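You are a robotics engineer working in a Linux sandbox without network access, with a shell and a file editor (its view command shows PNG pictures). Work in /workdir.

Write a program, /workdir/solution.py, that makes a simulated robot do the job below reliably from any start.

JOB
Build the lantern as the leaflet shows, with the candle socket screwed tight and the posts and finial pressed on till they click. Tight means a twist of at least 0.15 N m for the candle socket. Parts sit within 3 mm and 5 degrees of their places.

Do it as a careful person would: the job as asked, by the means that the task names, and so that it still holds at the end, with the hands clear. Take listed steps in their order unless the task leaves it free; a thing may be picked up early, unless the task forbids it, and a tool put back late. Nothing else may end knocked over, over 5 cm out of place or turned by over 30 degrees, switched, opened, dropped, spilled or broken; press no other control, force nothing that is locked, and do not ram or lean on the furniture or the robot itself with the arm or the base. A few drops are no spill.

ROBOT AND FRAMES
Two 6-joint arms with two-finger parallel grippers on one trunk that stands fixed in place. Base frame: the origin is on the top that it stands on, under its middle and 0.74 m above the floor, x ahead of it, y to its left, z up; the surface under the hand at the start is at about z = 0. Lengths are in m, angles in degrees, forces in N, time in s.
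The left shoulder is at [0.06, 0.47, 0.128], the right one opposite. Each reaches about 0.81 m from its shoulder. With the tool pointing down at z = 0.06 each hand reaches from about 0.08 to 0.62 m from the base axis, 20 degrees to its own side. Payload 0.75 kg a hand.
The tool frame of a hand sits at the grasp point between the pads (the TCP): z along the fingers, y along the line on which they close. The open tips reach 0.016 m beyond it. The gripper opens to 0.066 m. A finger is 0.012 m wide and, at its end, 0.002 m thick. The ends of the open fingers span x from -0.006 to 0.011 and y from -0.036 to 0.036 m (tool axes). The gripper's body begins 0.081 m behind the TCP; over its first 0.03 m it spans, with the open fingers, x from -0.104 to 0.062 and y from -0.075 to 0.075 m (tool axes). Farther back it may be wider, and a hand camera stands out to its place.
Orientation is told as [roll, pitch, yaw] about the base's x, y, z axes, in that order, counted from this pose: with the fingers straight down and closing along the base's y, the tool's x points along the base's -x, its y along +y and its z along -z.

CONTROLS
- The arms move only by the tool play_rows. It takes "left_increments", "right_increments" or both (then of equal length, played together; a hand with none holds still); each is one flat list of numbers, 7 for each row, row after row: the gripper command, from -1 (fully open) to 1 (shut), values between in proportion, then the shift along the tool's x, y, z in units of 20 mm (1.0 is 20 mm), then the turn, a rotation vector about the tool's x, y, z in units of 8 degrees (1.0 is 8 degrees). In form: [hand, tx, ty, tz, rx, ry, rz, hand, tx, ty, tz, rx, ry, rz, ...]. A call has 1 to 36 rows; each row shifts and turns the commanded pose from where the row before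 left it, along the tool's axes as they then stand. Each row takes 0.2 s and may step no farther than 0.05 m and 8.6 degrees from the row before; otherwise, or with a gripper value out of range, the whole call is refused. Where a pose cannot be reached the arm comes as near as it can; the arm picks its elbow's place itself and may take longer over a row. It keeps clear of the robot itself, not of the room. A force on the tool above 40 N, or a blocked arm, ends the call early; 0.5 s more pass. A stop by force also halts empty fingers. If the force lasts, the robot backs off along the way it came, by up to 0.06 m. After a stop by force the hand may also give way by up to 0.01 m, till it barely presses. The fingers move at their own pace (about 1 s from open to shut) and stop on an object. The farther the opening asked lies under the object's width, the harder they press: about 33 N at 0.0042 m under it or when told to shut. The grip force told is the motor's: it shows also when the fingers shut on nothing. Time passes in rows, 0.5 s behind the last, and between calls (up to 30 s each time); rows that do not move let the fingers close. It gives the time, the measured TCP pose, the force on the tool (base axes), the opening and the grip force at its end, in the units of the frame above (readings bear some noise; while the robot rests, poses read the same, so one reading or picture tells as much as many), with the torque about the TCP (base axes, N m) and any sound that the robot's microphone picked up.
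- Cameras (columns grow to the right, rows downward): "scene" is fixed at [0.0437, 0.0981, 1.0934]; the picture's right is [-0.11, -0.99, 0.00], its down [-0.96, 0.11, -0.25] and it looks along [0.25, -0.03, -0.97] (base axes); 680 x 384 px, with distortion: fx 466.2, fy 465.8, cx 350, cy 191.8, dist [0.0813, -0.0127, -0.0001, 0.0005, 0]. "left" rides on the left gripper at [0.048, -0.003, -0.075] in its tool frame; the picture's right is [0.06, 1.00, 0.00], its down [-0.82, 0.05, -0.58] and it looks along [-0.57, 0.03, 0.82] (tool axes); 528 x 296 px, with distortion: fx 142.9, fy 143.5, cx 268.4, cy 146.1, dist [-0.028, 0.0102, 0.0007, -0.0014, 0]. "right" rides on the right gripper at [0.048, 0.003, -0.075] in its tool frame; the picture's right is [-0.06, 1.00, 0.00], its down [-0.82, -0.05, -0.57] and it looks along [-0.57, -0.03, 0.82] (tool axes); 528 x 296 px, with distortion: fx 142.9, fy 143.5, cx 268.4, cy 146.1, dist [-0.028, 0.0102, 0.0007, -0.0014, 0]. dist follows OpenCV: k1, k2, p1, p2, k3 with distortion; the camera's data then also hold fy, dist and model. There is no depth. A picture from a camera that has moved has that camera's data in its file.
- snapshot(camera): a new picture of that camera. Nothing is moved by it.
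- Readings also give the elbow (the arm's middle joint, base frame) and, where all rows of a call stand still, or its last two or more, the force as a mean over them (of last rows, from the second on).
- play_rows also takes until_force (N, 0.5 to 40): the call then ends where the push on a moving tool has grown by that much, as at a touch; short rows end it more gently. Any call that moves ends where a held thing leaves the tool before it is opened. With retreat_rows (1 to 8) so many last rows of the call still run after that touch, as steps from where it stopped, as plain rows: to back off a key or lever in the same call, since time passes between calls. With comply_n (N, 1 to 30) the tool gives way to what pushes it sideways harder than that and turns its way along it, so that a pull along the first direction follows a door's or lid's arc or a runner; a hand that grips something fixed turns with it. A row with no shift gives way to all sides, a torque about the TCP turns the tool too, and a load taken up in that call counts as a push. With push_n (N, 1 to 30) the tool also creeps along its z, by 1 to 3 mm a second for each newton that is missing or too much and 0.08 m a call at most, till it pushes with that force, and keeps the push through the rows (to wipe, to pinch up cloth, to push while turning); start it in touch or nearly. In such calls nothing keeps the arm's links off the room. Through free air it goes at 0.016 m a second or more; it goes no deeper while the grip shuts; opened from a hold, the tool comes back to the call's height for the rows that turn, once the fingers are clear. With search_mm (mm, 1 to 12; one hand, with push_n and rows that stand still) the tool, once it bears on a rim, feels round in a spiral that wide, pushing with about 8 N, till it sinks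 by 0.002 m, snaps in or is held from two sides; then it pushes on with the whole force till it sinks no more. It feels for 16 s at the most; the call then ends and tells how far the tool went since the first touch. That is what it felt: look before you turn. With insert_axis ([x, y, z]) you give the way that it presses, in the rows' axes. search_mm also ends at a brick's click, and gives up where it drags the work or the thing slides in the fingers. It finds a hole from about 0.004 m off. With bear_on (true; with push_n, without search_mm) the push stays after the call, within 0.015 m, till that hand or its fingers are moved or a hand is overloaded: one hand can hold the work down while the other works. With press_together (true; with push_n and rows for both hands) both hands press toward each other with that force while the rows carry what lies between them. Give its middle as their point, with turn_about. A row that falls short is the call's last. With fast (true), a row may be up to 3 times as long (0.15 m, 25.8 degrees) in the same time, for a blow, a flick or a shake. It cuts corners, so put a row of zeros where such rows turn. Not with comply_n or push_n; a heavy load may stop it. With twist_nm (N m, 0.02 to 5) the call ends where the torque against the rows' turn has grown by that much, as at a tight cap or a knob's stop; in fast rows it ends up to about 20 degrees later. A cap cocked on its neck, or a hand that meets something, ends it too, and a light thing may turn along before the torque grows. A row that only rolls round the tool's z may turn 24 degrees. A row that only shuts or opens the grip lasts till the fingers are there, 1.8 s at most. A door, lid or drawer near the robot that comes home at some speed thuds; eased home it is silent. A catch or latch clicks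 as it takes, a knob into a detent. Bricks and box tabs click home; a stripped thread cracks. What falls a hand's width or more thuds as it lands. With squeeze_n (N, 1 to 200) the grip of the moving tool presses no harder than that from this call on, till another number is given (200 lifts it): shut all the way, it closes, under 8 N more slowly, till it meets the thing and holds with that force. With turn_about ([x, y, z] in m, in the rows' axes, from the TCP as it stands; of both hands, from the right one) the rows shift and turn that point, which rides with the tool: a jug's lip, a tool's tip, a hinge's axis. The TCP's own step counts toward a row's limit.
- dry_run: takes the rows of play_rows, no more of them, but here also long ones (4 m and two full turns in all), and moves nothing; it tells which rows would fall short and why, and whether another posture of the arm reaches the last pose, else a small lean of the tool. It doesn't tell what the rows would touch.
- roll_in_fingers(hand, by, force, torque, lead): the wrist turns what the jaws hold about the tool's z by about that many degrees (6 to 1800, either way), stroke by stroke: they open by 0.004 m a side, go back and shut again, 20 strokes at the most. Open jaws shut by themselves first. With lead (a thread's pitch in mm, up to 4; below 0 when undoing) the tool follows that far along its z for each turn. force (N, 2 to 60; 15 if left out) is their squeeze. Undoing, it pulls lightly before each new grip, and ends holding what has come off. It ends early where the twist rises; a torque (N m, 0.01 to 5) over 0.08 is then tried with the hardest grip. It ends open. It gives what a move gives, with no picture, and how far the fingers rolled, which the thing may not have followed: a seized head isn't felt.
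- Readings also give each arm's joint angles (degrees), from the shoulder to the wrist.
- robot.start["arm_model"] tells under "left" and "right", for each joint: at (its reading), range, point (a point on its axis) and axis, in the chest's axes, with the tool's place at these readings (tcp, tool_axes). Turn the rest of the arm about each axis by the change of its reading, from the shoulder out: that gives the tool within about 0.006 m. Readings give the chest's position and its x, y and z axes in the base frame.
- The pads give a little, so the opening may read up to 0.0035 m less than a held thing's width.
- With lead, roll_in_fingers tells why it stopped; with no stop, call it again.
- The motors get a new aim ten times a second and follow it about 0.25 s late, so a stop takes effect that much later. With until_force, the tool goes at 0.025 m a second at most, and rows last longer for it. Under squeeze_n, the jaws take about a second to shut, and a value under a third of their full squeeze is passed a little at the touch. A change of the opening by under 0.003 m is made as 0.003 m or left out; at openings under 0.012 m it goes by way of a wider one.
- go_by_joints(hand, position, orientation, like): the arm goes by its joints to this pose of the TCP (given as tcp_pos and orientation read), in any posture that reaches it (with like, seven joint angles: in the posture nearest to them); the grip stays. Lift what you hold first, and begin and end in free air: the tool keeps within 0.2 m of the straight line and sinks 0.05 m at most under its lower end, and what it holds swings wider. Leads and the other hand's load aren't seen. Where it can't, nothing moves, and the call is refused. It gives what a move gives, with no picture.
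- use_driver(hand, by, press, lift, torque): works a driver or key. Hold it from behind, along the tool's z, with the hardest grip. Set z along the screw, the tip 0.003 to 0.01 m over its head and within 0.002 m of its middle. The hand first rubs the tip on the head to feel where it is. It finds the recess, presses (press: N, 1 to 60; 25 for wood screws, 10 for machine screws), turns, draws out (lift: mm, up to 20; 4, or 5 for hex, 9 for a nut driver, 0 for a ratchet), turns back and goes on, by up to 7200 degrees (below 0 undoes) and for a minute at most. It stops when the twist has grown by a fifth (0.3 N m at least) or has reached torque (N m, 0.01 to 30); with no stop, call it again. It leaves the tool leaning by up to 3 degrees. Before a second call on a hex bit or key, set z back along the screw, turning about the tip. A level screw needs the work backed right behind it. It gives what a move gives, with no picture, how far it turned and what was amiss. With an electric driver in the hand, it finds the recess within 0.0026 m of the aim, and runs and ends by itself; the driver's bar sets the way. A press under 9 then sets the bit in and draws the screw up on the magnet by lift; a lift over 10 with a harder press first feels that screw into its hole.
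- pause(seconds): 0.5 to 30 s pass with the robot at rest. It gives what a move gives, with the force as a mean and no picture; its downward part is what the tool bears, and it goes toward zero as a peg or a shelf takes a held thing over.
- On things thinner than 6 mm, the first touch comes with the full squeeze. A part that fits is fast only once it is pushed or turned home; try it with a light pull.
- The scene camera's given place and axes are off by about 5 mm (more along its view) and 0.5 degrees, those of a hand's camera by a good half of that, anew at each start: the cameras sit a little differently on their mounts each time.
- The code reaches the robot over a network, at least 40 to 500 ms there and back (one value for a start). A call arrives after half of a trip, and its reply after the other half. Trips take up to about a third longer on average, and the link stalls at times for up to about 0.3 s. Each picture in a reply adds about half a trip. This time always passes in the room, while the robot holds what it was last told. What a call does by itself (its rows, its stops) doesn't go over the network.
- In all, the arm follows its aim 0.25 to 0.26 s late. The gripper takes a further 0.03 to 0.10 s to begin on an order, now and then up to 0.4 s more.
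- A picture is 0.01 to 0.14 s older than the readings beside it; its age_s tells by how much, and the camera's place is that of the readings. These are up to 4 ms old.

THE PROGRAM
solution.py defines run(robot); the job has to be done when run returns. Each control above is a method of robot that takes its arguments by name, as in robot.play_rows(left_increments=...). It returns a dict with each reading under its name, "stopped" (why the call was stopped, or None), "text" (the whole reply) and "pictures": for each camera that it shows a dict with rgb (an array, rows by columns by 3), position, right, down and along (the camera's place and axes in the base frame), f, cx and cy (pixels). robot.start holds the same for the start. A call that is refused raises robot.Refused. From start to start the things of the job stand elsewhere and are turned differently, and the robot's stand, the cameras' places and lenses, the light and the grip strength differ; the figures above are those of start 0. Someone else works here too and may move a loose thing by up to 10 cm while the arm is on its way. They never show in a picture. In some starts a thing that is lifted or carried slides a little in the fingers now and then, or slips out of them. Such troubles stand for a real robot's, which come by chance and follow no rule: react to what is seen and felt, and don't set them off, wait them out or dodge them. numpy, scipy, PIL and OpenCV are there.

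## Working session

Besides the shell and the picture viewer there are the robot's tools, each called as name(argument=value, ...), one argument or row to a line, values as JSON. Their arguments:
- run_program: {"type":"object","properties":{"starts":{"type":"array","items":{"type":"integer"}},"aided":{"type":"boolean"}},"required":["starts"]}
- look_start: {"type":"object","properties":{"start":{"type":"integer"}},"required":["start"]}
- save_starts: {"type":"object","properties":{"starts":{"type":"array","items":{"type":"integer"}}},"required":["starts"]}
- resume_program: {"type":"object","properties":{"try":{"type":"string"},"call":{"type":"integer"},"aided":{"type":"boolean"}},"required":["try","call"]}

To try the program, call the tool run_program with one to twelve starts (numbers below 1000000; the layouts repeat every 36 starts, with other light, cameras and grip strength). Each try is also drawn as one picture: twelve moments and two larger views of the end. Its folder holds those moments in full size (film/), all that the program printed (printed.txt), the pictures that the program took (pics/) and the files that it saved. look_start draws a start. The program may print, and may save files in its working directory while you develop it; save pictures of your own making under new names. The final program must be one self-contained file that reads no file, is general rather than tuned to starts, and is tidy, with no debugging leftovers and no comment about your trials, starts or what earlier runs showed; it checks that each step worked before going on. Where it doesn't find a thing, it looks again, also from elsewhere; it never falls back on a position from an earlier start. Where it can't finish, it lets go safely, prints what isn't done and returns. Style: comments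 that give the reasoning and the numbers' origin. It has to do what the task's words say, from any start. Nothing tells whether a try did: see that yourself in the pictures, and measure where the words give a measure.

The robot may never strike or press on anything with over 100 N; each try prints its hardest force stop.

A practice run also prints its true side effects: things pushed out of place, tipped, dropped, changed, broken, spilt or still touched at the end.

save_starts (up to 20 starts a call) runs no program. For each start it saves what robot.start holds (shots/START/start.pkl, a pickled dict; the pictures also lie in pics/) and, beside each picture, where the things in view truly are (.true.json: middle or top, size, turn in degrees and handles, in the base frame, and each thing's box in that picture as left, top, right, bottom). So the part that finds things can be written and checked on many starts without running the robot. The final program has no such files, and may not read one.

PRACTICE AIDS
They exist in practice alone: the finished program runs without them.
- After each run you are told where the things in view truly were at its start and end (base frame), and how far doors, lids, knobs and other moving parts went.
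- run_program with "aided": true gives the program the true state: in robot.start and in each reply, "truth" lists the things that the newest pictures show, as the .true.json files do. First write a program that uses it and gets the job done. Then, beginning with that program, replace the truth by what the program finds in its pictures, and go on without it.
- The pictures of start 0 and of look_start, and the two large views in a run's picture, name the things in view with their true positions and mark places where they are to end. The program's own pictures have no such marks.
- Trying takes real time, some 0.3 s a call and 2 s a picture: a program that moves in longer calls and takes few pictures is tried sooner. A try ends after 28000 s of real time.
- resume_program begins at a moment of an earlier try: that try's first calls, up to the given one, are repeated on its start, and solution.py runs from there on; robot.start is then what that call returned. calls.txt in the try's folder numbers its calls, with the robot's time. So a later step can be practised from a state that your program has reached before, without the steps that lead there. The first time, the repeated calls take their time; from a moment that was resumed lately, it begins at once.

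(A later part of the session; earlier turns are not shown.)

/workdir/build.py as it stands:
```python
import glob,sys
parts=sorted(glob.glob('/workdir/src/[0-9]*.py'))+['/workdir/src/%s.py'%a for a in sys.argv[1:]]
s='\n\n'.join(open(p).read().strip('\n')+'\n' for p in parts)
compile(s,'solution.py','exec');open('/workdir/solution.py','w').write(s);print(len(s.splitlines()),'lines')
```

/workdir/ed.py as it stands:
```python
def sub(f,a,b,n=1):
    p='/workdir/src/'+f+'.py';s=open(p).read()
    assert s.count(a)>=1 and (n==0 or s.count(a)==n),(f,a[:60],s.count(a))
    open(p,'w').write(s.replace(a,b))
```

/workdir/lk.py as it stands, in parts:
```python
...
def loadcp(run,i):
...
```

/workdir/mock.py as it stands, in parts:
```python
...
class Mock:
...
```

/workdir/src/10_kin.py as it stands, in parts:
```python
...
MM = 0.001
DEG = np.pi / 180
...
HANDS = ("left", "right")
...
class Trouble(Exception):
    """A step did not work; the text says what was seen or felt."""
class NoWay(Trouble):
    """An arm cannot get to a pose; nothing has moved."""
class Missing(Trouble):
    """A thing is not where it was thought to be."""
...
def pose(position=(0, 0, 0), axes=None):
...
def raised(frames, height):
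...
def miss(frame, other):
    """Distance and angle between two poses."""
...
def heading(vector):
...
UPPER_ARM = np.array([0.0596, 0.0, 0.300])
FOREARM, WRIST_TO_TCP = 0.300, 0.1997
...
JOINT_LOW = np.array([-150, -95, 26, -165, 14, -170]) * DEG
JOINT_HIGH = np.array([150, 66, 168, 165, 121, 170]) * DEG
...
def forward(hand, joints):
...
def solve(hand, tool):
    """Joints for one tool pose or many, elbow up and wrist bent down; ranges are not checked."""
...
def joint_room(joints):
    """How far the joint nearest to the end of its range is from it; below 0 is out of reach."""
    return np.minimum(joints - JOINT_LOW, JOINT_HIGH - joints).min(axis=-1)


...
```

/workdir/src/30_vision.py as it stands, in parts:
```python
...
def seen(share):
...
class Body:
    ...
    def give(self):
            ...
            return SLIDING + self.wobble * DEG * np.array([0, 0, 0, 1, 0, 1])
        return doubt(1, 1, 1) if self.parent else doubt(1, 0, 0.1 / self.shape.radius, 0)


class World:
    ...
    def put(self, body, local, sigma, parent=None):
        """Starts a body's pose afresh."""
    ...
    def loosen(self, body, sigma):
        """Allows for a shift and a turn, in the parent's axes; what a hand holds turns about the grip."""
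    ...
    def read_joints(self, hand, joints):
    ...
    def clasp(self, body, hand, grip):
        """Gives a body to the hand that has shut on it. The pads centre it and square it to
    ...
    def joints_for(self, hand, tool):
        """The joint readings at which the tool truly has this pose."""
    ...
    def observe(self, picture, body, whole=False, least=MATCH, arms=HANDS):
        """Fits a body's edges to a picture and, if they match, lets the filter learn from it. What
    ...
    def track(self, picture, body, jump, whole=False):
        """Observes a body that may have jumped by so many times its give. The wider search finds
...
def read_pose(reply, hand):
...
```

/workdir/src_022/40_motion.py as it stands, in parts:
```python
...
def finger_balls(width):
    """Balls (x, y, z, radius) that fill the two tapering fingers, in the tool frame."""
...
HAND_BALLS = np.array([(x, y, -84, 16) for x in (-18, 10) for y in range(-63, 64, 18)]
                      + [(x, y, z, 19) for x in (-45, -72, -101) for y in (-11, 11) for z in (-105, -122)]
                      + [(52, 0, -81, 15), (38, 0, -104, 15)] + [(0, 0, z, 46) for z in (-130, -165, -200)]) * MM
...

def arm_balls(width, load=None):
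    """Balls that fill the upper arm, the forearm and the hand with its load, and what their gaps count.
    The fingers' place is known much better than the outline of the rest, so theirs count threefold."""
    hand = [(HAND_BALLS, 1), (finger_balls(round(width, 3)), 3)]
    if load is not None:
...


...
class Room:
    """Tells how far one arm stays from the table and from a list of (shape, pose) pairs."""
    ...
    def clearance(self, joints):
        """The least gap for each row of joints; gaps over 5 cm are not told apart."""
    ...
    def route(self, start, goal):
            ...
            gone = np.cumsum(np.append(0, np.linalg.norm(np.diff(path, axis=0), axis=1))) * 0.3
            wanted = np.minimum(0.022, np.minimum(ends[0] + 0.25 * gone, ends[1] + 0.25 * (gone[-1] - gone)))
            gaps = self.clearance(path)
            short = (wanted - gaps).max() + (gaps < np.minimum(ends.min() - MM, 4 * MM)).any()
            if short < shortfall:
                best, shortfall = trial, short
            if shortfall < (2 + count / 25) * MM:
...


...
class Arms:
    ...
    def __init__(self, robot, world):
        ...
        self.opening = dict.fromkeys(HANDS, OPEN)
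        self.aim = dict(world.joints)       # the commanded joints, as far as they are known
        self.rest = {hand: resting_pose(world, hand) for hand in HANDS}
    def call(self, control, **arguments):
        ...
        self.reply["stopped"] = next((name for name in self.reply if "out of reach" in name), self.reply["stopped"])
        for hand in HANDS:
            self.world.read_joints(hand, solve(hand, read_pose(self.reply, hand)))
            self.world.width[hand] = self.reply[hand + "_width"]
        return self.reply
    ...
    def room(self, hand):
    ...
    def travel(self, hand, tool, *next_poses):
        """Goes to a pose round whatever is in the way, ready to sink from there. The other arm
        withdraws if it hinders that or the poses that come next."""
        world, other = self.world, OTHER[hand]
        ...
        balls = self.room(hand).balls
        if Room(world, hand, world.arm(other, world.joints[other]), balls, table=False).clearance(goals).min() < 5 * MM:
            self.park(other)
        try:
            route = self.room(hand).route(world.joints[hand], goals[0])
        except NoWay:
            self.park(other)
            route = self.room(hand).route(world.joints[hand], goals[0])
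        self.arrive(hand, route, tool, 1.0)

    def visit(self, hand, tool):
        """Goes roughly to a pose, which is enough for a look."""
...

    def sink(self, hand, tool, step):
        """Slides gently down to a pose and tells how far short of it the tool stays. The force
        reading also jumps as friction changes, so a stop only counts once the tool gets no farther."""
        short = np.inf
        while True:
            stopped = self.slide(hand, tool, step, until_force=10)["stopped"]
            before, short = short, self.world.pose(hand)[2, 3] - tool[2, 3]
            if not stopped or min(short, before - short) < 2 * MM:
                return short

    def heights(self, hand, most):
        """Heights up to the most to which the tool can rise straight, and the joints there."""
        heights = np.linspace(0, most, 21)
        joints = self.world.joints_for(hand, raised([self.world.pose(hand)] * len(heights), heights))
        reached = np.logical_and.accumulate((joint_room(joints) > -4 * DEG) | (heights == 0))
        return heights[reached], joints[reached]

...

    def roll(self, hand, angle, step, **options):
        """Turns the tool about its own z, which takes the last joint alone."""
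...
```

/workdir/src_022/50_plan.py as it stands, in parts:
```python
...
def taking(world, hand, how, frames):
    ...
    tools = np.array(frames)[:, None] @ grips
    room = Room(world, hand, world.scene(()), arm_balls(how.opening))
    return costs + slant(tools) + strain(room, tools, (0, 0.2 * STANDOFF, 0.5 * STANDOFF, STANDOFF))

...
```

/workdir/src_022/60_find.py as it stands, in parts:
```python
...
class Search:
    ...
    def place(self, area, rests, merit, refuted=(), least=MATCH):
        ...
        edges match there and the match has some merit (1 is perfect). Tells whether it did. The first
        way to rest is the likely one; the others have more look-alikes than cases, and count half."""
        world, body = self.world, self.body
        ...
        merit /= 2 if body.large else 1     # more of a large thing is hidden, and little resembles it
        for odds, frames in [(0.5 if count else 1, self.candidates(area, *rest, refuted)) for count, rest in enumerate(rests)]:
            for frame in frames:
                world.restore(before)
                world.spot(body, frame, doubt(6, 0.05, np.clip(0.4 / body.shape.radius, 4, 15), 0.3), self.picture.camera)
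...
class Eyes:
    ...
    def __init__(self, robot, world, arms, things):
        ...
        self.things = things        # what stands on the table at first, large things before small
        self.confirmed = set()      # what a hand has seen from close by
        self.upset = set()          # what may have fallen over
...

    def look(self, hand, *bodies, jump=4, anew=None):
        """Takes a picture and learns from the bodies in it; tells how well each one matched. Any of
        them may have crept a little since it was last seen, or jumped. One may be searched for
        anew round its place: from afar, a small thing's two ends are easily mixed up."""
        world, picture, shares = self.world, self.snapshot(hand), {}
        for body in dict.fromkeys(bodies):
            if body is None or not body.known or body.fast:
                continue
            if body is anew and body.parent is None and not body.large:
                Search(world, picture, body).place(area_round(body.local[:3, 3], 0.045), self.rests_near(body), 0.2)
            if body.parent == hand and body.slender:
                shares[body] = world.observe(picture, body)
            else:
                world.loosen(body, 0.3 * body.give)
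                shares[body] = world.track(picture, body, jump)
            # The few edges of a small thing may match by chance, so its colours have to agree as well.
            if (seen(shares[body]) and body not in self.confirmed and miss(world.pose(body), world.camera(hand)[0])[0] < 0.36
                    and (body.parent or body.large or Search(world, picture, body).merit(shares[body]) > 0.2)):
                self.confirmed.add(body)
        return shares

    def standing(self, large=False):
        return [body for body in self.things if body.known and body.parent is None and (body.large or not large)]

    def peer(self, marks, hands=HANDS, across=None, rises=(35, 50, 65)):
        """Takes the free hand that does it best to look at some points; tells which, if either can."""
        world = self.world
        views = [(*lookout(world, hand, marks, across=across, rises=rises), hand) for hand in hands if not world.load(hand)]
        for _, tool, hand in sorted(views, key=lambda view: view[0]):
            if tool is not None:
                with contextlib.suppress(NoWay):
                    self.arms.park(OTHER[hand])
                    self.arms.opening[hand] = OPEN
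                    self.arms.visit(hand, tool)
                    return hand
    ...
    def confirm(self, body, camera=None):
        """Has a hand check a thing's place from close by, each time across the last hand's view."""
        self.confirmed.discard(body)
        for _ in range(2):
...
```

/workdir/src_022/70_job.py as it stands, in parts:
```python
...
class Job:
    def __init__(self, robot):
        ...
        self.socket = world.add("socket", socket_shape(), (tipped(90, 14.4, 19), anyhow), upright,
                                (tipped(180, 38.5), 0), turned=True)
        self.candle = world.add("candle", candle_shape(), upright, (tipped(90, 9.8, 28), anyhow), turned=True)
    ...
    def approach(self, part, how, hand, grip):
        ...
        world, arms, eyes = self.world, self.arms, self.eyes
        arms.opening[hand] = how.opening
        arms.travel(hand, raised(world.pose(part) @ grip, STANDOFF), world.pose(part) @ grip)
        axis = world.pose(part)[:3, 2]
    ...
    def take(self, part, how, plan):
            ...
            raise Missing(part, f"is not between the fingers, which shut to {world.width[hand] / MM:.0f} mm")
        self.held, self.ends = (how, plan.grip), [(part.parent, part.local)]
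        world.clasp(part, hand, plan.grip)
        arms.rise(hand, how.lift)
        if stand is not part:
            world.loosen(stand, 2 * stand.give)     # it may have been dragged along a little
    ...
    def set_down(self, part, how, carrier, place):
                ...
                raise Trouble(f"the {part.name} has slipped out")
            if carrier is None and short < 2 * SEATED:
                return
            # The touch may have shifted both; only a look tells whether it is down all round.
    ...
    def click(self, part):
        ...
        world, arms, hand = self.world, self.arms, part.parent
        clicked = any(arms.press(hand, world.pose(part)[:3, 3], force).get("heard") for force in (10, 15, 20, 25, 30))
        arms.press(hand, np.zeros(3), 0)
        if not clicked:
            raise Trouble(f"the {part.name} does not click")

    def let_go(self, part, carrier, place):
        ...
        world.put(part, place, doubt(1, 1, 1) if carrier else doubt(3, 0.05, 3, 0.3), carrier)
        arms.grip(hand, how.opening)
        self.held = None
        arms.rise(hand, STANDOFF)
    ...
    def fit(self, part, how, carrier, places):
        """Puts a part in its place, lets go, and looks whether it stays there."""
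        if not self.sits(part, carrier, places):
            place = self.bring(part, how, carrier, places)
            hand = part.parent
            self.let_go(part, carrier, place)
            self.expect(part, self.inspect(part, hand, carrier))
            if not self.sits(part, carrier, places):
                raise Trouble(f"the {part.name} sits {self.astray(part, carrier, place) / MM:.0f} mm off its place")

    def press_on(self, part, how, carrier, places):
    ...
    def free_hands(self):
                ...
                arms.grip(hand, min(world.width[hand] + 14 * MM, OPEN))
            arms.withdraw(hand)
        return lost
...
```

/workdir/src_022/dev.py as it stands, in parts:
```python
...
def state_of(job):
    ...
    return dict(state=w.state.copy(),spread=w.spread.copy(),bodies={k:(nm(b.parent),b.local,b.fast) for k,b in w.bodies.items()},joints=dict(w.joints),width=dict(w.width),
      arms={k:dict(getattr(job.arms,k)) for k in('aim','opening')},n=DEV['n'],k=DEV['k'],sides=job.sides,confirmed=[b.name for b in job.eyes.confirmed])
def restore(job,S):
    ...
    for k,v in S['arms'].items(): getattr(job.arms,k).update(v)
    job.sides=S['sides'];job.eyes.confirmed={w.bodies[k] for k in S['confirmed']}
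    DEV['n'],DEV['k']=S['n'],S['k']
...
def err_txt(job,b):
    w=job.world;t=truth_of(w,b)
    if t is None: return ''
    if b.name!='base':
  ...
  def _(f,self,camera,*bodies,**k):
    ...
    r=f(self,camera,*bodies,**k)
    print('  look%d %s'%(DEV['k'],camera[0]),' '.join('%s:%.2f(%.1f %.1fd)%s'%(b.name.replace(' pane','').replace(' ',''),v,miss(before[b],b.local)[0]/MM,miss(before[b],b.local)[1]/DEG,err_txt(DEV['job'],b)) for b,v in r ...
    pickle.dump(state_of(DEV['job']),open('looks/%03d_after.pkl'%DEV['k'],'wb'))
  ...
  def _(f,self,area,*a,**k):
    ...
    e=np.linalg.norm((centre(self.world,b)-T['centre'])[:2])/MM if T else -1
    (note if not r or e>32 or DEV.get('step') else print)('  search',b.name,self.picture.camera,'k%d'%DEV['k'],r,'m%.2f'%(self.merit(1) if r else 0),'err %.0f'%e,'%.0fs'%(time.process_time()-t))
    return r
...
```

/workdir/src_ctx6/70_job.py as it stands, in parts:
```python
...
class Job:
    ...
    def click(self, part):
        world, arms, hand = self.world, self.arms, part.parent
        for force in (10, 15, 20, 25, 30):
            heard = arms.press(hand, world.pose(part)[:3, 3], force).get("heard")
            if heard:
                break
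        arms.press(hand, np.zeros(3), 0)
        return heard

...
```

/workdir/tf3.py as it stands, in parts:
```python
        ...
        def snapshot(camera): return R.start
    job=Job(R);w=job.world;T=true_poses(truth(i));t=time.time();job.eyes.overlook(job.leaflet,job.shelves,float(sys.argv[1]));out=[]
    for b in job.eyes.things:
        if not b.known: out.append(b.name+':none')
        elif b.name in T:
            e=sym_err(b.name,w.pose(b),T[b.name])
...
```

```bash
cd /workdir && export OMP_NUM_THREADS=1 OPENBLAS_NUM_THREADS=1 && python3 - <<'E'
from ed import sub
# plain gaps except for grips
sub('40_motion','''def arm_balls(width, load=None):
    """Balls that fill the upper arm, the forearm and the hand with its load, and what their gaps count.
    The fingers' place is known much better than the outline of the rest, so theirs count threefold."""
    hand = [(HAND_BALLS, 1), (finger_balls(round(width, 3)), 3)]''','''def arm_balls(width, load=None, settled=False):
    """Balls that fill the upper arm, the forearm and the hand with its load, and what their gaps count. Once
    a hand is settled by eye, the fingers' place is known much better than the rest, and theirs count threefold."""
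    hand = [(HAND_BALLS, 1), (finger_balls(round(width, 3)), 3 if settled else 1)]''')
sub('50_plan','arm_balls(how.opening))','arm_balls(how.opening, settled=True))',2)
sub('40_motion','wanted = np.minimum(0.022,','wanted = np.minimum(0.03,')
sub('40_motion','''            short = (wanted - gaps).max() + (gaps < np.minimum(ends.min() - MM, 4 * MM)).any()
''','''            short = (wanted - gaps).max() + (gaps < np.minimum(ends.min() - MM, 4 * MM)).any()
            short += joint_room(path).min() < min(*joint_room(path[[0, -1]]), 0) - 2 * DEG
''')
sub('10_kin','''    """How far the joint nearest to the end of its range is from it; below 0 is out of reach."""
    return np.minimum(joints - JOINT_LOW, JOINT_HIGH - joints).min(axis=-1)''','''    """How far the joint nearest to the end of its range is from it; below 0 is out of reach. So is a
    wrist within 6 cm of the first joint's axis, where rows cannot steer that joint."""
    lean, bend = joints[..., 1], joints[..., 2]
    out = UPPER_ARM[0] * np.cos(lean) + UPPER_ARM[2] * np.sin(lean) + FOREARM * np.sin(lean + bend)
    return np.minimum(np.minimum(joints - JOINT_LOW, JOINT_HIGH - joints).min(axis=-1), (out - 0.06) / FOREARM)''')
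# sink
s=open('src/40_motion.py').read();a=s.index('    def sink(');b=s.index('    def heights(')
open('src/40_motion.py','w').write(s[:a]+'''    def sink(self, hand, tool, step):
        """Slides gently down to a pose and tells how far short of it the tool stays. Friction alone can
        trip the stop on force or hold the tool back, so it only counts as blocked if a further push of
        up to 12 mm (5 to 13 N) takes it no farther."""
        def short():
            return self.world.pose(hand)[2, 3] - tool[2, 3]

        while short() > 3 * MM:
            stopped, before = self.slide(hand, tool, step, until_force=10)["stopped"], short()
            if before > 3 * MM:
                self.slide(hand, raised(tool, max(before - 12 * MM, 0) if stopped else -min(before, 6 * MM)), step)
            if not stopped or before - short() < 3 * MM:
                break
        return short()

'''+s[b:])
sub('40_motion','''        for hand in HANDS:
            self.world.read_joints(hand, solve(hand, read_pose(self.reply, hand)))
''','''        self.clicked |= "snap" in str(self.reply.get("heard"))
        for hand in HANDS:
            self.world.read_joints(hand, solve(hand, read_pose(self.reply, hand)))
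''')
sub('40_motion','''        self.aim = dict(world.joints) ''','''        self.clicked = False                # whether a click was heard since this was last cleared
        self.aim = dict(world.joints) ''')
sub('70_job','''        clicked = any(arms.press(hand, world.pose(part)[:3, 3], force).get("heard") for force in (10, 15, 20, 25, 30))
        arms.press(hand, np.zeros(3), 0)
        if not clicked:
''','''        for force in (10, 15, 20, 25, 30):
            if not arms.clicked:
                arms.press(hand, world.pose(part)[:3, 3], force)
        arms.press(hand, np.zeros(3), 0)
        if not arms.clicked:
''')
sub('70_job','''        self.held, self.ends = (how, plan.grip), [(part.parent, part.local)]
        world.clasp(part, hand, plan.grip)
        arms.rise(hand, how.lift)
''','''        self.held, self.ends, arms.clicked = (how, plan.grip), [(part.parent, part.local)], False
        world.clasp(part, hand, plan.grip)
        arms.rise(hand, how.stroke + HOVER if stand is self.base else how.lift)
''')
sub('70_job','''            if carrier is None and short < 2 * SEATED:
''','''            if arms.clicked or (carrier is None and short < 2 * SEATED):
''')
sub('70_job','''        arms.opening[hand] = how.opening
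        arms.travel(hand, raised''','''        arms.grip(hand, how.opening)
        arms.travel(hand, raised''')
sub('70_job','''        """Puts a part in its place, lets go, and looks whether it stays there."""
        if not self.sits(part, carrier, places):
            place = self.bring(part, how, carrier, places)
            hand = part.parent
            self.let_go(part, carrier, place)
            self.expect(part, self.inspect(part, hand, carrier))
            if not self.sits(part, carrier, places):
                raise Trouble(f"the {part.name} sits {self.astray(part, carrier, place) / MM:.0f} mm off its place")
''','''        """Puts a part in its place, lets go, and looks whether it stays there. One view can misjudge
        that, and to take a part off again is a risk of its own, so all views have to speak against it."""
        if self.sits(part, carrier, places):
            return
        place = self.bring(part, how, carrier, places)
        cameras, shares = self.cameras(part, part.parent, carrier), []
        self.let_go(part, carrier, place)
        for camera in cameras:
            self.world.put(part, place, part.give, carrier)
            shares.append(self.eyes.look(camera, carrier.root, carrier, part)[part])
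            if seen(shares[-1]) and self.sits(part, carrier, places):
                return
        self.expect(part, shares)
        if not self.sits(part, carrier, places):
            raise Missing(part, f"seems to sit {self.astray(part, carrier, place) / MM:.0f} mm off its place")
''')
sub('30_vision','''        return doubt(1, 1, 1) if self.parent else''','''        if self.slender and self.parent and not self.parent.rough:
            return doubt(0.3, 0.1, 0.2, 1)      # in the lantern's grooves
        return doubt(1, 1, 1) if self.parent else''')
sub('70_job','''(tipped(180, 38.5), 0), turned=True)''','''(tipped(74, 13.8, 19), anyhow), (tipped(180, 38.5), 0), turned=True)''')
sub('60_find','''        for odds, frames in [(0.5 if count else 1, self.candidates(area, *rest, refuted)) for count, rest in enumerate(rests)]:
            for frame in frames:
''','''        for frames in [self.candidates(area, *rest, refuted) for rest in rests]:
            for frame in frames:
                odds = 1 if abs(frame[2, 2] - rests[0][0][2, 2]) < 0.4 else 0.5
''')
sub('60_find','''way to rest is the likely one; the others have more''','''way to rest is the likely one; unlike ones have more''')
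# anew
s=open('src/60_find.py').read();a=s.index('    def look(');b=s.index('    def standing(')
open('src/60_find.py','w').write(s[:a]+'''    def look(self, hand, *bodies, jump=4, anew=None):
        """Takes a picture and learns from the bodies in it; tells how well each one matched. Any of
        them may have crept a little since it was last seen, or jumped."""
        world, picture, shares = self.world, self.snapshot(hand), {}
        for body in dict.fromkeys(bodies):
            if body is None or not body.known or body.fast:
                continue
            if body.parent == hand and body.slender:
                shares[body] = world.observe(picture, body)
            else:
                world.loosen(body, 0.3 * body.give)
                shares[body] = world.track(picture, body, jump)
            if miss(world.pose(body), world.camera(hand)[0])[0] > 0.36:
                continue
            if body.parent is None and not body.large:
                shares[body] = self.scrutinise(picture, body, shares[body], body is anew)
            elif seen(shares[body]):
                self.confirmed.setdefault(body, 0)
        return shares

    def scrutinise(self, picture, body, share, anew):
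        """The few edges of a small thing may match by chance, so its colours have to agree as well. From
        afar its two ends are easily mixed up, so it may be searched for anew round its place; a new
        pose then has to beat the best view so far of the old one. Returns the share that matched."""
        search = Search(self.world, picture, body)
        merit = max(search.merit(share), self.confirmed.get(body, 0)) if seen(share) else 0
        if anew and search.place(area_round(body.local[:3, 3], 0.045), self.rests_near(body), max(merit + 0.05, 0.2)):
            share = self.world.observe(picture, body)
            merit = search.merit(share or 0)
        if merit > 0.2:
            self.confirmed[body] = merit
        return share

'''+s[b:])
sub('60_find','self.confirmed = set()      # what a hand has seen from close by','self.confirmed = {}         # what a hand has seen from close by, with the merit of its best view')
sub('60_find','self.confirmed.discard(body)','self.confirmed.pop(body, None)')
sub('dev',"confirmed=[b.name for b in job.eyes.confirmed]","confirmed={b.name:v for b,v in job.eyes.confirmed.items()}")
sub('dev',"job.eyes.confirmed={w.bodies[k] for k in S['confirmed']}","job.eyes.confirmed={w.bodies[k]:S['confirmed'][k] if isinstance(S['confirmed'],dict) else 0 for k in S['confirmed']}")
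sub('dev',"    w=job.world;t=truth_of(w,b)\n","    w=job.world\n    if not b.known or not job.base.known: return ''\n    t=truth_of(w,b)\n")
sub('dev',"for b,v in r.items() if b in before and v is not None)","for b,v in r.items() if b in before and v is not None and b.local is not None)")
sub('dev',"(note if not r or e>32 or DEV.get('step') else print)('  search'","(note if (e>32 and r) or (r and DEV.get('step') and self.picture.camera=='scene') else print)('  search'")
E
cat f1.txt; echo; cat f2.txt; cat mock.py | head -50
```

```text
1 [38, 23] bas76 rac28 hol53 frame:none roo46 finial:none soc35 dis46 can88 44s 

1 [34, 19] bas70 rac27 hol63 fra8 roo43 finial:none soc39 dis47 can88 46s 
# kinematic dry run of the whole job on true layouts: python3 mock.py 0 1 2
from dev_env import *
import feas,traceback
lean=lambda T:int(round(np.arccos(np.clip(-T[2,2],-1,1))/DEG*(1 if T[2,0]<=1e-6 else -1)))
class Mock:
    class Refused(Exception): pass
    def __init__(s,i):
        s.start=start(i);s.cmd={h:read_pose(s.start,h) for h in HANDS};s.q={h:solve(h,s.cmd[h]) for h in HANDS};s.w={h:OPEN for h in HANDS};s.t=0;s.turn=0;s.calls=0;s.gap=1
    def play_rows(s,**k):
        h='left' if 'left_increments' in k else 'right';rows=np.reshape(k[h+'_increments'],(-1,7));assert 1<=len(rows)<=36;stopped=None
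        for r in rows:
            assert np.linalg.norm(r[1:4])*.02<=.05 and np.linalg.norm(r[4:])*8<=(24 if not r[1:6].any() else 8.6)
            s.cmd[h]=s.cmd[h]@pose(r[1:4]*.02,spin(r[4:]*8*DEG));q=solve(h,s.cmd[h]);d=q-s.q[h];s.q[h]+=np.sign(d)*np.maximum(abs(d)-lag(q),0)
            s.t+=.3 if 'twist_nm' in k else max(.2,np.linalg.norm(r[1:4])*.02/.025) if 'until_force' in k else .2
            if 'twist_nm' in k:
                s.turn+=r[6]*8
                if s.turn>1080: stopped='grew';s.cmd[h]=forward(h,s.q[h]);break
        s.t+=1.1;s.calls+=1
        s.w[h]=OPEN*(1-rows[-1,0])/2 or s.how.width-1.5*MM
        out=dict(stopped=stopped,heard='snap',time=s.t)
        for g in HANDS:
            T=forward(g,s.q[g]);out[g+'_tcp_pos']=T[:3,3];out[g+'_orientation']=Rotation.from_matrix(T[:3,:3]@FINGERS_DOWN).as_euler('xyz',degrees=True);out[g+'_width']=s.w[g]
        return out
def look(self,hand,*bodies,**k):
    self.robot.t+=.5;self.confirmed|=set(bodies);return {b:1. for b in bodies if b is not None and not b.fast}
Eyes.look=look;Eyes.check_table=lambda s:None;Eyes.see_fingers=lambda s,p:None
def overlook(self,*a):
    W=self.robot.W
    for k,b in W.bodies.items():
        if k in self.world.bodies: self.world.put(self.world.bodies[k],W.pose(b),doubt(1,0,1,0))
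Eyes.overlook=overlook
_ap=Job.approach
def ap(self,part,how,hand,grip): self.arms.robot.how=how;return _ap(self,part,how,hand,grip)
Job.approach=ap
_tk=Job.take
def tk(self,part,how,plan): OUT.append('%s:%s%d(%.0f)'%(part.name[:3],plan.hand[0],lean(self.world.pose(part)@plan.grip),plan.cost));return _tk(self,part,how,plan)
Job.take=tk
_sd=Job.set_down
def sd(self,part,how,carrier,place): OUT[-1]+='%d%s'%(lean(self.world.pose(carrier)@place@inverse(part.local)),'' if carrier else 'R');return _sd(self,part,how,carrier,place)
Job.set_down=sd
_sw=Job.sweep
def sw(self): r=_sw(self);OUT.append('sw%s%.0f'%(r[0][0],r[2]/DEG));return r
Job.sweep=sw
_lo=lookout
def lookout(*a,**k):
    r=_lo(*a,**k)
    if len(a)>3 and r[0]>5.5: OUT[-1]+='!L%.0f'%min(r[0],99)
    return r
if __name__=='__main__':
  for i in map(int,sys.argv[1:]):
```

```bash
cd /workdir && sed -i 's/self.confirmed|=set(bodies)/self.confirmed.update(dict.fromkeys(bodies,1))/' mock.py && sed -n '50,80p' mock.py; sleep 560; cat f1.txt; echo; cat f2.txt
```

```text
  for i in map(int,sys.argv[1:]):
    R=Mock(i);R.W=feas.world(i);OUT=[];t=time.time()
    try:
        job=Job(R)
        for name,step in job.steps():
            if not job.attempt(step): OUT.append('GAVE UP '+name);break
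        job.finish()
    except Exception: traceback.print_exc()
    print(i,' '.join(OUT),'| %.0fs %d calls cpu %.0f'%(R.t,R.calls,time.time()-t),flush=True)
1 [38, 23] bas76 rac28 hol53 frame:none roo46 finial:none soc35 dis46 can88 44s 
3 [59, 26] bas64 rac47 hol35 fra80 roo76 fin62 soc51 dis75 can70 63s 
5 [78, 34] base:none rac!!41 hol63 fra!!29 roo!!74 fin63 soc!!52 dis!!57 can!!42 37s 
7 [94, 17] bas60 rac30 hol60 fra82 roo84 fin59 soc50 dis77 can69 49s 
9 [78, 25] bas68 rac24 hol44 fra32 roo82 fin61 soc55 dis80 can50 49s 
11 [31, 24] bas65 rac52 hol38 fra16 roo70 fin62 soc63 dis!!37 can81 65s 
13 [44, 18] bas66 rac34 hol52 fra14 roo81 fin54 soc51 dis85 can82 65s 
15 [26, 17] bas74 rac32 hol53 fra11 roo28 fin55 soc63 dis78 candle:none 46s 
17 [57, 25] bas72 rac51 hol39 fra14 roo71 fin57 soc49 dish:none can81 49s 
19 [38, 15] bas65 rac48 hol39 frame:none roo64 fin60 soc49 dis84 can59 54s 
21 [21, 23] bas68 rac47 hol25 fra13 roo64 fin59 soc42 dis68 can75 53s 
23 [92, 31] bas51 rack:none hol64 fra57 roo77 fin56 soc51 dis!!36 can48 34s 
25 [78, 18] bas77 rac27 hol57 fra81 roo71 fin62 soc57 dis85 can46 53s 

1 [34, 19] bas70 rac27 hol63 fra8 roo43 finial:none soc39 dis47 can88 46s 
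3 [66, 22] bas68 rac44 hol21 fra78 roo78 fin62 soc58 dis!!43 can66 63s 
5 [80, 36] base:none rac!!41 hol58 fra!!30 roo!!73 fin61 soc!!67 dis!!57 can!!31 38s 
7 [96, 22] bas66 rac46 hol55 fra77 roo82 fin59 soc56 dis87 can91 50s 
9 [79, 25] bas69 rac32 hol43 fra43 roo84 fin60 soc59 dis80 candle:none 50s 
11 [35, 26] bas67 rac55 hol41 fra16 roo77 fin60 soc68 dis!!24 can85 67s 
13 [50, 15] bas63 rac36 hol62 fra37 roo83 fin62 soc62 dis86 can86 63s 
15 [45, 10] bas74 rac36 hol55 fra8 roo28 fin56 soc68 dis82 can!!49 47s 
17 [53, 27] bas69 rac54 hol43 fra13 roo72 fin56 soc51 dis!!36 can80 49s 
19 [54, 22] bas27 rac47 hol31 frame:none roo73 fin58 soc55 dis85 can86 54s 
21 [27, 15] bas73 rac50 hol24 fra18 roo59 fin60 soc45 dis64 can71 52s 
23 [93, 32] bas48 rac16 hol61 fra66 roo77 fin54 soc53 dis!!37 can63 34s 
25 [81, 18] bas74 rac42 hol59 fra79 roo76 fin61 soc63 dis87 can55 53s 
```

```bash
cd /workdir && pkill -f tf3.py; head -24 runs/022_start5/log.txt | cut -c1-200; export OMP_NUM_THREADS=1 OPENBLAS_NUM_THREADS=1; python3 - <<'E'
from ed import sub
sub('20_shapes','float(os.environ.get("SH", 0.5))','0.5')
sub('10_kin','import os\n','')
E
(python3 mock.py $(seq 0 2 34) > f1.txt 2>&1 &); (python3 mock.py $(seq 1 2 35) > f2.txt 2>&1 &)
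```

```text
  search leaflet scene k1 True m0.77 err -1 1s
  search shelves scene k1 True m0.30 err -1 0s
  search base scene k1 False m0.00 err -1 3s
  search rack scene k1 True m0.43 err 34 19s
  search holder scene k1 True m0.59 err -1 9s
  search frame scene k1 True m0.29 err 29 2s
  search roof scene k1 True m0.71 err 24 2s
  search finial scene k1 False m0.00 err -1 2s
  search socket scene k1 False m0.00 err -1 2s
  search dish scene k1 True m0.46 err 24 0s
  search candle scene k1 True m0.81 err 24 0s
  #2 t34 l r12  F[5 0 6] w65.9  
  #3 t39 r r19  F[ 5 -2  5] w65.9  
  search base scene k2 True m0.35 err 25 2s
  search finial scene k2 True m0.64 err 23 2s
  search socket scene k2 True m0.23 err 431 2s
  #5 t53 l r27  F[-7  8 -2] w65.9  
  look3 l base:0.89(20.3 0.9d)E[2.8 5.0 0.0] rack:0.49(21.5 0.6d) frame:0.84(25.1 0.5d)E[0.6 4.3 -0.5]
  #7 t60 l r20  F[  6 -10  -1] w65.9  
  look4 l base:0.92(3.9 0.1d)E[0.7 1.8 -0.0] rack:0.62(4.3 1.0d)E[-1.2 0.5 0.1] holder:0.65(3.5 0.2d)
  #9 t64 l r12  F[-6  9 -2] w65.9  
  look5 l base:0.91(0.3 0.2d)E[0.5 1.5 0.1] rack:0.70(1.6 0.5d)E[-0.8 -0.8 -0.1] holder:0.83(0.4 0.1d)
  #11 t71 l r22  F[5 2 6] w65.9  
  #12 t76 r r22  F[ -8 -12  -2] w65.9  
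```

```bash
cd /workdir && sleep 570; cat f1.txt f2.txt | sort -n | sed -E 's/pos:[lr]-?[0-9]+\([0-5]\)-?[0-9]+ //g; s/(dis|can|gre|blu|red|yel|fra|roo):[lr]-?[0-9]+\([0-4]\)-?[0-9]+ //g' | cut -c1-220
```

```text
  the left arm has no free way
  the left arm has no free way
0 soc:l30(7)30R soc:l-36(2)54 swl225 fin:l-22(2)60 | 792s 216 calls cpu 17
1 soc:l-27(2)63 swl225 fin:l-13(9)-13R fin:l-34(1)48 | 837s 219 calls cpu 22
2 soc:l45(2)-45 swl225 fin:l2(3)84 | 771s 206 calls cpu 15
3 soc:l-36(2)54 swl225 fin:l10(3)-72 | 785s 207 calls cpu 18
4 soc:l27(3)-63 swl225 gre:l40(10)40 fin:l-4(3)78 | 782s 208 calls cpu 19
5 soc:l-27(2)63 swl225 fin:l-21(9)-21R fin:l-34(1)48 | 800s 217 calls cpu 20
6 soc:l-27(4)63 swl225 fin:l-16(2)66 | 769s 204 calls cpu 19
7 soc:l-18(6)-18R soc:l45(2)-45 swl225 fin:l8(4)90 | 843s 219 calls cpu 24
8 soc:l-36(2)54 swl225 fin:l-28(2)54 | 791s 206 calls cpu 21
9 soc:l-36(2)54 swl225 fin:l-34(1)48 | 797s 208 calls cpu 18
10 soc:l0(5)0R soc:l-36(2)54 swl225 fin:l-13(9)-13R fin:l-34(2)48 | 819s 225 calls cpu 19
11 soc:l36(2)-54 swl225 fin:l-8(7) fin:l-8(7) fin:l-8(7)-90 | 798s 210 calls cpu 53
12 soc:r20(6)20R soc:l-36(2)54 swl225 fin:l4(4)-78 | 858s 222 calls cpu 30
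13 soc:l18(6)18R soc:l-36(2)54 swl225 red:l50(6)50 fin:l-28(1)54 | 813s 216 calls cpu 28
14 soc:l-36(2)54 swl225 fin:l-34(2)48 | 825s 212 calls cpu 18
15 soc:l18(5)18R soc:l-27(2)63 swl225 fin:l8(5)90 | 858s 221 calls cpu 18
16 soc:l-27(2)63 swl225 fin:l-28(2)54 | 761s 206 calls cpu 16
17 soc:l36(3)-54 swl225 fin:l-16(2)66 | 783s 206 calls cpu 17
18 soc:r27(3)-63 swl225 fin:l-34(1)48 | 765s 204 calls cpu 18
19 soc:l-27(2)63 swl225 yel:r50(5)50 fin:l-28(1)54 | 771s 207 calls cpu 13
20 soc:l27(3)-63 swl225 fin:l-34(1)48 | 778s 207 calls cpu 15
21 soc:l-36(2)54 swl225 fin:l-8(5)-90 | 786s 211 calls cpu 18
22 soc:r-36(2)54 swl225 fin:l-22(2)60 | 787s 209 calls cpu 16
23 soc:l-10(6)-10R soc:l-36(2)54 swl225 fin:l-34(1)48 | 836s 220 calls cpu 17
24 soc:l-9(5)-9R soc:l-36(2)54 swl225 fin:l-28(2)54 | 822s 218 calls cpu 31
25 soc:l36(2)-54 swl225 fin:l8(3)90 | 807s 207 calls cpu 14
26 soc:l0(5)0R soc:l-36(2)54 swl225 fin:l13(9)13R fin:l-34(1)48 | 847s 226 calls cpu 26
27 soc:l27(3)-63 swl225 fin:l-28(1)54 | 811s 209 calls cpu 18
28 soc:l-18(6)-18R soc:l-36(2)54 swr225 gre:l50(11)50 fin:l10(3)-72 | 826s 220 calls cpu 22
29 soc:l-36(2)54 swl225 fin:l-34(1)48 | 792s 206 calls cpu 20
30 soc:l27(3)-63 swl225 fin:l-40(1)42 | 807s 208 calls cpu 18
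31 soc:l9(5)9R soc:l-27(2)63 swl225 fin:l4(3)-78 | 815s 218 calls cpu 17
32 soc:l0(5)0R soc:l-36(2)54 swl225 fin:l-34(1)48 | 798s 215 calls cpu 18
33 soc:l0(5)0R soc:l-36(2)54 swl225 fin:l-2(4)-84 | 857s 225 calls cpu 25
34 soc:l0(5)0R soc:l-36(2)54 swl225 fin:l-34(1)48 | 837s 218 calls cpu 16
35 soc:l-36(2)54 swl225 fin:l-2(4)-84 | 790s 206 calls cpu 14
```

```bash
cd /workdir && export OMP_NUM_THREADS=1 OPENBLAS_NUM_THREADS=1 && cat > t25.py <<'E'
import mock
from mock import *
_r=Room.route
def route(self,s,g):
    try: return _r(self,s,g)
    except NoWay:
        print('FAIL',self.hand,(s/DEG).round(),(g/DEG).round(),self.clearance(np.array([s,g]))/MM,joint_room(np.array([s,g]))/DEG,forward(self.hand,g)[:3,3],forward(self.hand,s)[:3,3])
        up=solve(self.hand,raised([forward(self.hand,g)]*7,np.arange(7)*.03));print(self.clearance(up)/MM,joint_room(up)/DEG)
        raise
Room.route=route
mock.OUT=[]
R=Mock(11);R.W=feas.world(11);job=Job(R)
for name,step in job.steps(): job.attempt(step)
E
python3 t25.py
```

```text
FAIL left [123. -10. 117. -57.  82. 105.] [  81.   -9.  132.   -8.   53. -117.] [48.9558  2.7382] [27.4789 36.1624] [0.1289 0.1975 0.0709] [0.0442 0.1377 0.2374]
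[ 2.7382  0.8866 19.2171 31.5064 36.068  27.6056 34.1978] [36.1624 39.1951 39.1951 39.1951 39.1951 37.7896 32.1012]
FAIL left [123. -10. 117. -57.  82. 105.] [  81.   -9.  132.   -8.   53. -117.] [48.9558  2.7382] [27.4789 36.1624] [0.1289 0.1975 0.0709] [0.0442 0.1377 0.2374]
[ 2.7382  0.8866 19.2171 31.5064 41.592  44.8394 44.862 ] [36.1624 39.1951 39.1951 39.1951 39.1951 37.7896 32.1012]
  the left arm has no free way
FAIL left [123. -10. 117. -57.  82. 105.] [  81.   -9.  132.   -8.   53. -117.] [48.9558  2.7382] [27.4789 36.1624] [0.1289 0.1975 0.0709] [0.0442 0.1377 0.2374]
[ 2.7382  0.8866 19.2171 31.5064 41.592  44.8394 44.862 ] [36.1624 39.1951 39.1951 39.1951 39.1951 37.7896 32.1012]
FAIL left [123. -10. 117. -57.  82. 105.] [  81.   -9.  132.   -8.   53. -117.] [48.9558  2.7382] [27.4789 36.1624] [0.1289 0.1975 0.0709] [0.0442 0.1377 0.2374]
[ 2.7382  0.8866 19.2171 31.5064 41.592  44.8394 44.862 ] [36.1624 39.1951 39.1951 39.1951 39.1951 37.7896 32.1012]
  the left arm has no free way
```

```bash
cd /workdir && export OMP_NUM_THREADS=1 OPENBLAS_NUM_THREADS=1 && python3 - <<'E'
from ed import sub
s=open('src/40_motion.py').read();a=s.index('    def heights(');b=s.index('    def roll(')
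open('src/40_motion.py','w').write(s[:a]+'''    def headroom(self, hand, tool, least=0.0):
        """How far straight over a pose, and at least so far if the arm reaches, the hand and its load
        are 2 cm clear of everything, or as clear as they get."""
        heights = np.union1d(np.arange(0, least + 0.15, 0.01), [least])
        joints = self.world.joints_for(hand, raised([tool] * len(heights), heights))
        reached = np.logical_and.accumulate((joint_room(joints) > -4 * DEG) | (heights == 0))
        merit = 10 * np.minimum(heights, least) + np.minimum(self.room(hand).clearance(joints), 0.02)
        return heights[merit[reached].argmax()]

    def rise(self, hand, least=0.0):
        """Rises straight, by some height and out of any tight place."""
        height = self.headroom(hand, self.world.pose(hand), least)
        if height > 0:
            self.free(self.slide(hand, raised(self.world.pose(hand), height), 12 * MM))

'''+s[b:])
sub('70_job','arms.withdraw(hand)','arms.rise(hand)')
sub('40_motion','''        """Goes to a pose round whatever is in the way, ready to sink from there. The other arm
        withdraws if it hinders that or the poses that come next."""''','''        """Goes to a pose round whatever is in the way, ready to sink from there; into a tight place it
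        goes straight down. The other arm withdraws if it hinders that or the poses that come next."""''')
sub('40_motion','''        try:
            route = self.room(hand).route(world.joints[hand], goals[0])
        except NoWay:
            self.park(other)
            route = self.room(hand).route(world.joints[hand], goals[0])
        self.arrive(hand, route, tool, 1.0)
''','''        over = raised(tool, self.headroom(hand, tool))
        try:
            route = self.room(hand).route(world.joints[hand], world.joints_for(hand, over))
        except NoWay:
            self.park(other)
            route = self.room(hand).route(world.joints[hand], world.joints_for(hand, over))
        self.arrive(hand, route, over, 1.0)
        if over[2, 3] > tool[2, 3]:
            self.settle(hand, over, 3 * MM)
            self.free(self.slide(hand, tool))
''')
sub('40_motion','''clearance(goals).min() < 5 * MM:
            self.park(other)
''','''clearance(goals).min() < 5 * MM:
            self.park(other)
        if self.room(hand).clearance(goals[0])[0] < -4 * MM:
            raise NoWay(f"there is no room for the {hand} arm")
''')
sub('50_plan','(0, 0.2 * STANDOFF, 0.5 * STANDOFF, STANDOFF))','STANDOFF * np.array([0, 0.2, 0.5, 1, 1.6]))')
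E
grep -n "withdraw\|heights(" src/[0-9]*.py; (python3 mock.py 11 0 4 5 > f1.txt 2>&1 & python3 mock.py 1 28 26 21 > f2.txt 2>&1; wait); cat f1.txt f2.txt | sed -E 's/pos:[lr]-?[0-9]+\([0-5]\)-?[0-9]+ //g; s/(dis|can|gre|blu|red|yel|fra|roo):[lr]-?[0-9]+\([0-4]\)-?[0-9]+ //g' | cut -c1-220; python3 build.py dev; ls resume.json STOP 2>&1
```

```text
src/40_motion.py:224:        goes straight down. The other arm withdraws if it hinders that or the poses that come next."""
11 soc:l36(2)-54 swl225 fin:l-8(8)-90 | 801s 217 calls cpu 23
0 soc:l30(7)30R soc:l-36(2)54 swl225 fin:l-22(2)60 | 813s 224 calls cpu 13
  no grip takes the green pane to its place
  no grip takes the green pane to its place
  no grip takes the green pane to its place
  no grip takes the green pane to its place
  no grip takes the green pane to its place
4 soc:l27(3)-63 swl225 GAVE UP the green and blue panes | 504s 138 calls cpu 9
5 soc:l-27(2)63 swl225 fin:l-21(9)-21R fin:l-34(1)48 | 818s 226 calls cpu 19
1 soc:l-27(2)63 swl225 fin:l-13(9)-13R fin:l-34(1)48 | 848s 226 calls cpu 21
28 soc:l-18(6)-18R soc:l-36(2)54 swr225 gre:r60(13)60 fin:l10(3)-72 | 840s 226 calls cpu 18
26 soc:l0(5)0R soc:l-36(2)54 swl225 fin:l13(9)13R fin:l-34(1)48 | 857s 234 calls cpu 24
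21 soc:l-36(2)54 swl225 fin:l-8(5)-90 | 796s 221 calls cpu 11
2385 lines
ls: cannot access 'resume.json': No such file or directory
ls: cannot access 'STOP': No such file or directory
```

```bash
cd /workdir && export OMP_NUM_THREADS=1 OPENBLAS_NUM_THREADS=1 && python3 - <<'E'
from ed import sub
sub('50_plan','STANDOFF * np.array([0, 0.2, 0.5, 1, 1.6]))','STANDOFF * np.array([0, 0.2, 0.5, 1]), [1.6 * STANDOFF])')
sub('50_plan','def strain(room, tools, heights):','def strain(room, tools, heights, passing=()):')
sub('50_plan','''where it cannot be done."""''','''where it cannot be done. Some more heights may be
    passed on the way in, and count only for their gaps."""''')
sub('50_plan','''    for rows in joints:
''','''    for rows in [*joints, *(room.world.joints_for(room.hand, raised(distinct, height)) for height in passing)]:
''')
E
cat > t25.py <<'E'
from lk import *
for run in ('runs/022_start4','runs/022_start28'):
  job=loadcp(run,7);w=job.world;p=job.panes['green']
  print(run,'pane',(w.pose(p)[:3,3]/MM).round(),round(heading(w.pose(p)[:3,0])/DEG),'base',(w.pose(job.base)[:3,3]/MM).round(),round(heading(w.pose(job.base)[:3,0])/DEG))
  G=np.array([g for _,g in PANE.grips])
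  for h in HANDS:
    t=taking(w,h,PANE,[w.pose(p)])[0]
    print(h,'take',sorted({(lean(w.pose(p)@G[i]),round(t[i])) for i in np.flatnonzero(np.isfinite(t))})[:14])
    for s,pl in enumerate(PANE_PLACES):
      c=placing(w,h,p,PANE,G,turned(w.pose(job.base)@pl,SQUARE[::2])).min(0)
      print('   side',s,'leans',sorted({lean(w.pose(p)@G[i]) for i in np.flatnonzero(np.isfinite(c))})[::3],'best total %.1f'%(c+t).min())
E
python3 t25.py
```

```text
runs/022_start4 pane [ 254. -134.    8.] -122 base [226.  17.   0.] 92
left take [(40, 7), (40, 17), (50, 5), (50, 12)]
   side 0 leans [-40, -10, 20, 50] best total 7.9
   side 1 leans [-40, -10, 20, 50] best total 7.8
   side 2 leans [60] best total inf
   side 3 leans [-40, -10, 30, 60] best total 7.9
right take [(-30, 3), (-30, 5), (-20, 0), (-20, 1), (-20, 2), (-10, 0), (-10, 1), (0, 0), (0, 1), (10, 0), (10, 1), (20, 0), (20, 1), (30, 0)]
   side 0 leans [] best total inf
   side 1 leans [-40, -10, 30, 60] best total 0.8
   side 2 leans [-40, -10, 20, 50] best total 1.4
   side 3 leans [-40, 20, 50] best total 1.5
runs/022_start28 pane [ 275. -163.    9.] -108 base [281. -13.  -0.] -4
left take [(50, 7), (50, 8), (50, 15)]
   side 0 leans [-40, 40] best total 11.1
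   side 1 leans [-40, -10, 30, 60] best total 11.0
   side 2 leans [-40, -10, 30, 60] best total 10.7
   side 3 leans [60] best total inf
right take [(-40, 1), (-40, 2), (-30, 1), (-30, 2), (-30, 3), (-30, 8), (-20, 0), (-20, 1), (-20, 4), (-10, 0), (-10, 1), (-10, 2), (0, 0), (0, 1)]
   side 0 leans [-40, 20, 50] best total 1.3
   side 1 leans [60] best total 11.5
   side 2 leans [-40, -10, 30, 60] best total 0.7
   side 3 leans [-40, -10, 20, 50] best total 1.3
```

```bash
cd /workdir && export OMP_NUM_THREADS=1 OPENBLAS_NUM_THREADS=1 && (python3 mock.py 4 11 > f1.txt 2>&1 & python3 mock.py 28 > f2.txt 2>&1; wait); cat f1.txt f2.txt | sed -E 's/pos:[lr]-?[0-9]+\([0-5]\)-?[0-9]+ //g; s/(dis|can|gre|blu|red|yel|fra|roo):[lr]-?[0-9]+\([0-4]\)-?[0-9]+ //g' | cut -c1-220; python3 build.py dev
```

```text
4 soc:l27(3)-63 swl225 gre:l40(10)40 fin:l-4(3)78 | 800s 216 calls cpu 17
11 soc:l36(2)-54 swl225 fin:l-8(8)-90 | 804s 216 calls cpu 24
28 soc:l-18(6)-18R soc:l-36(2)54 swr225 gre:l50(11)50 fin:l10(3)-72 | 854s 230 calls cpu 21
2386 lines
```

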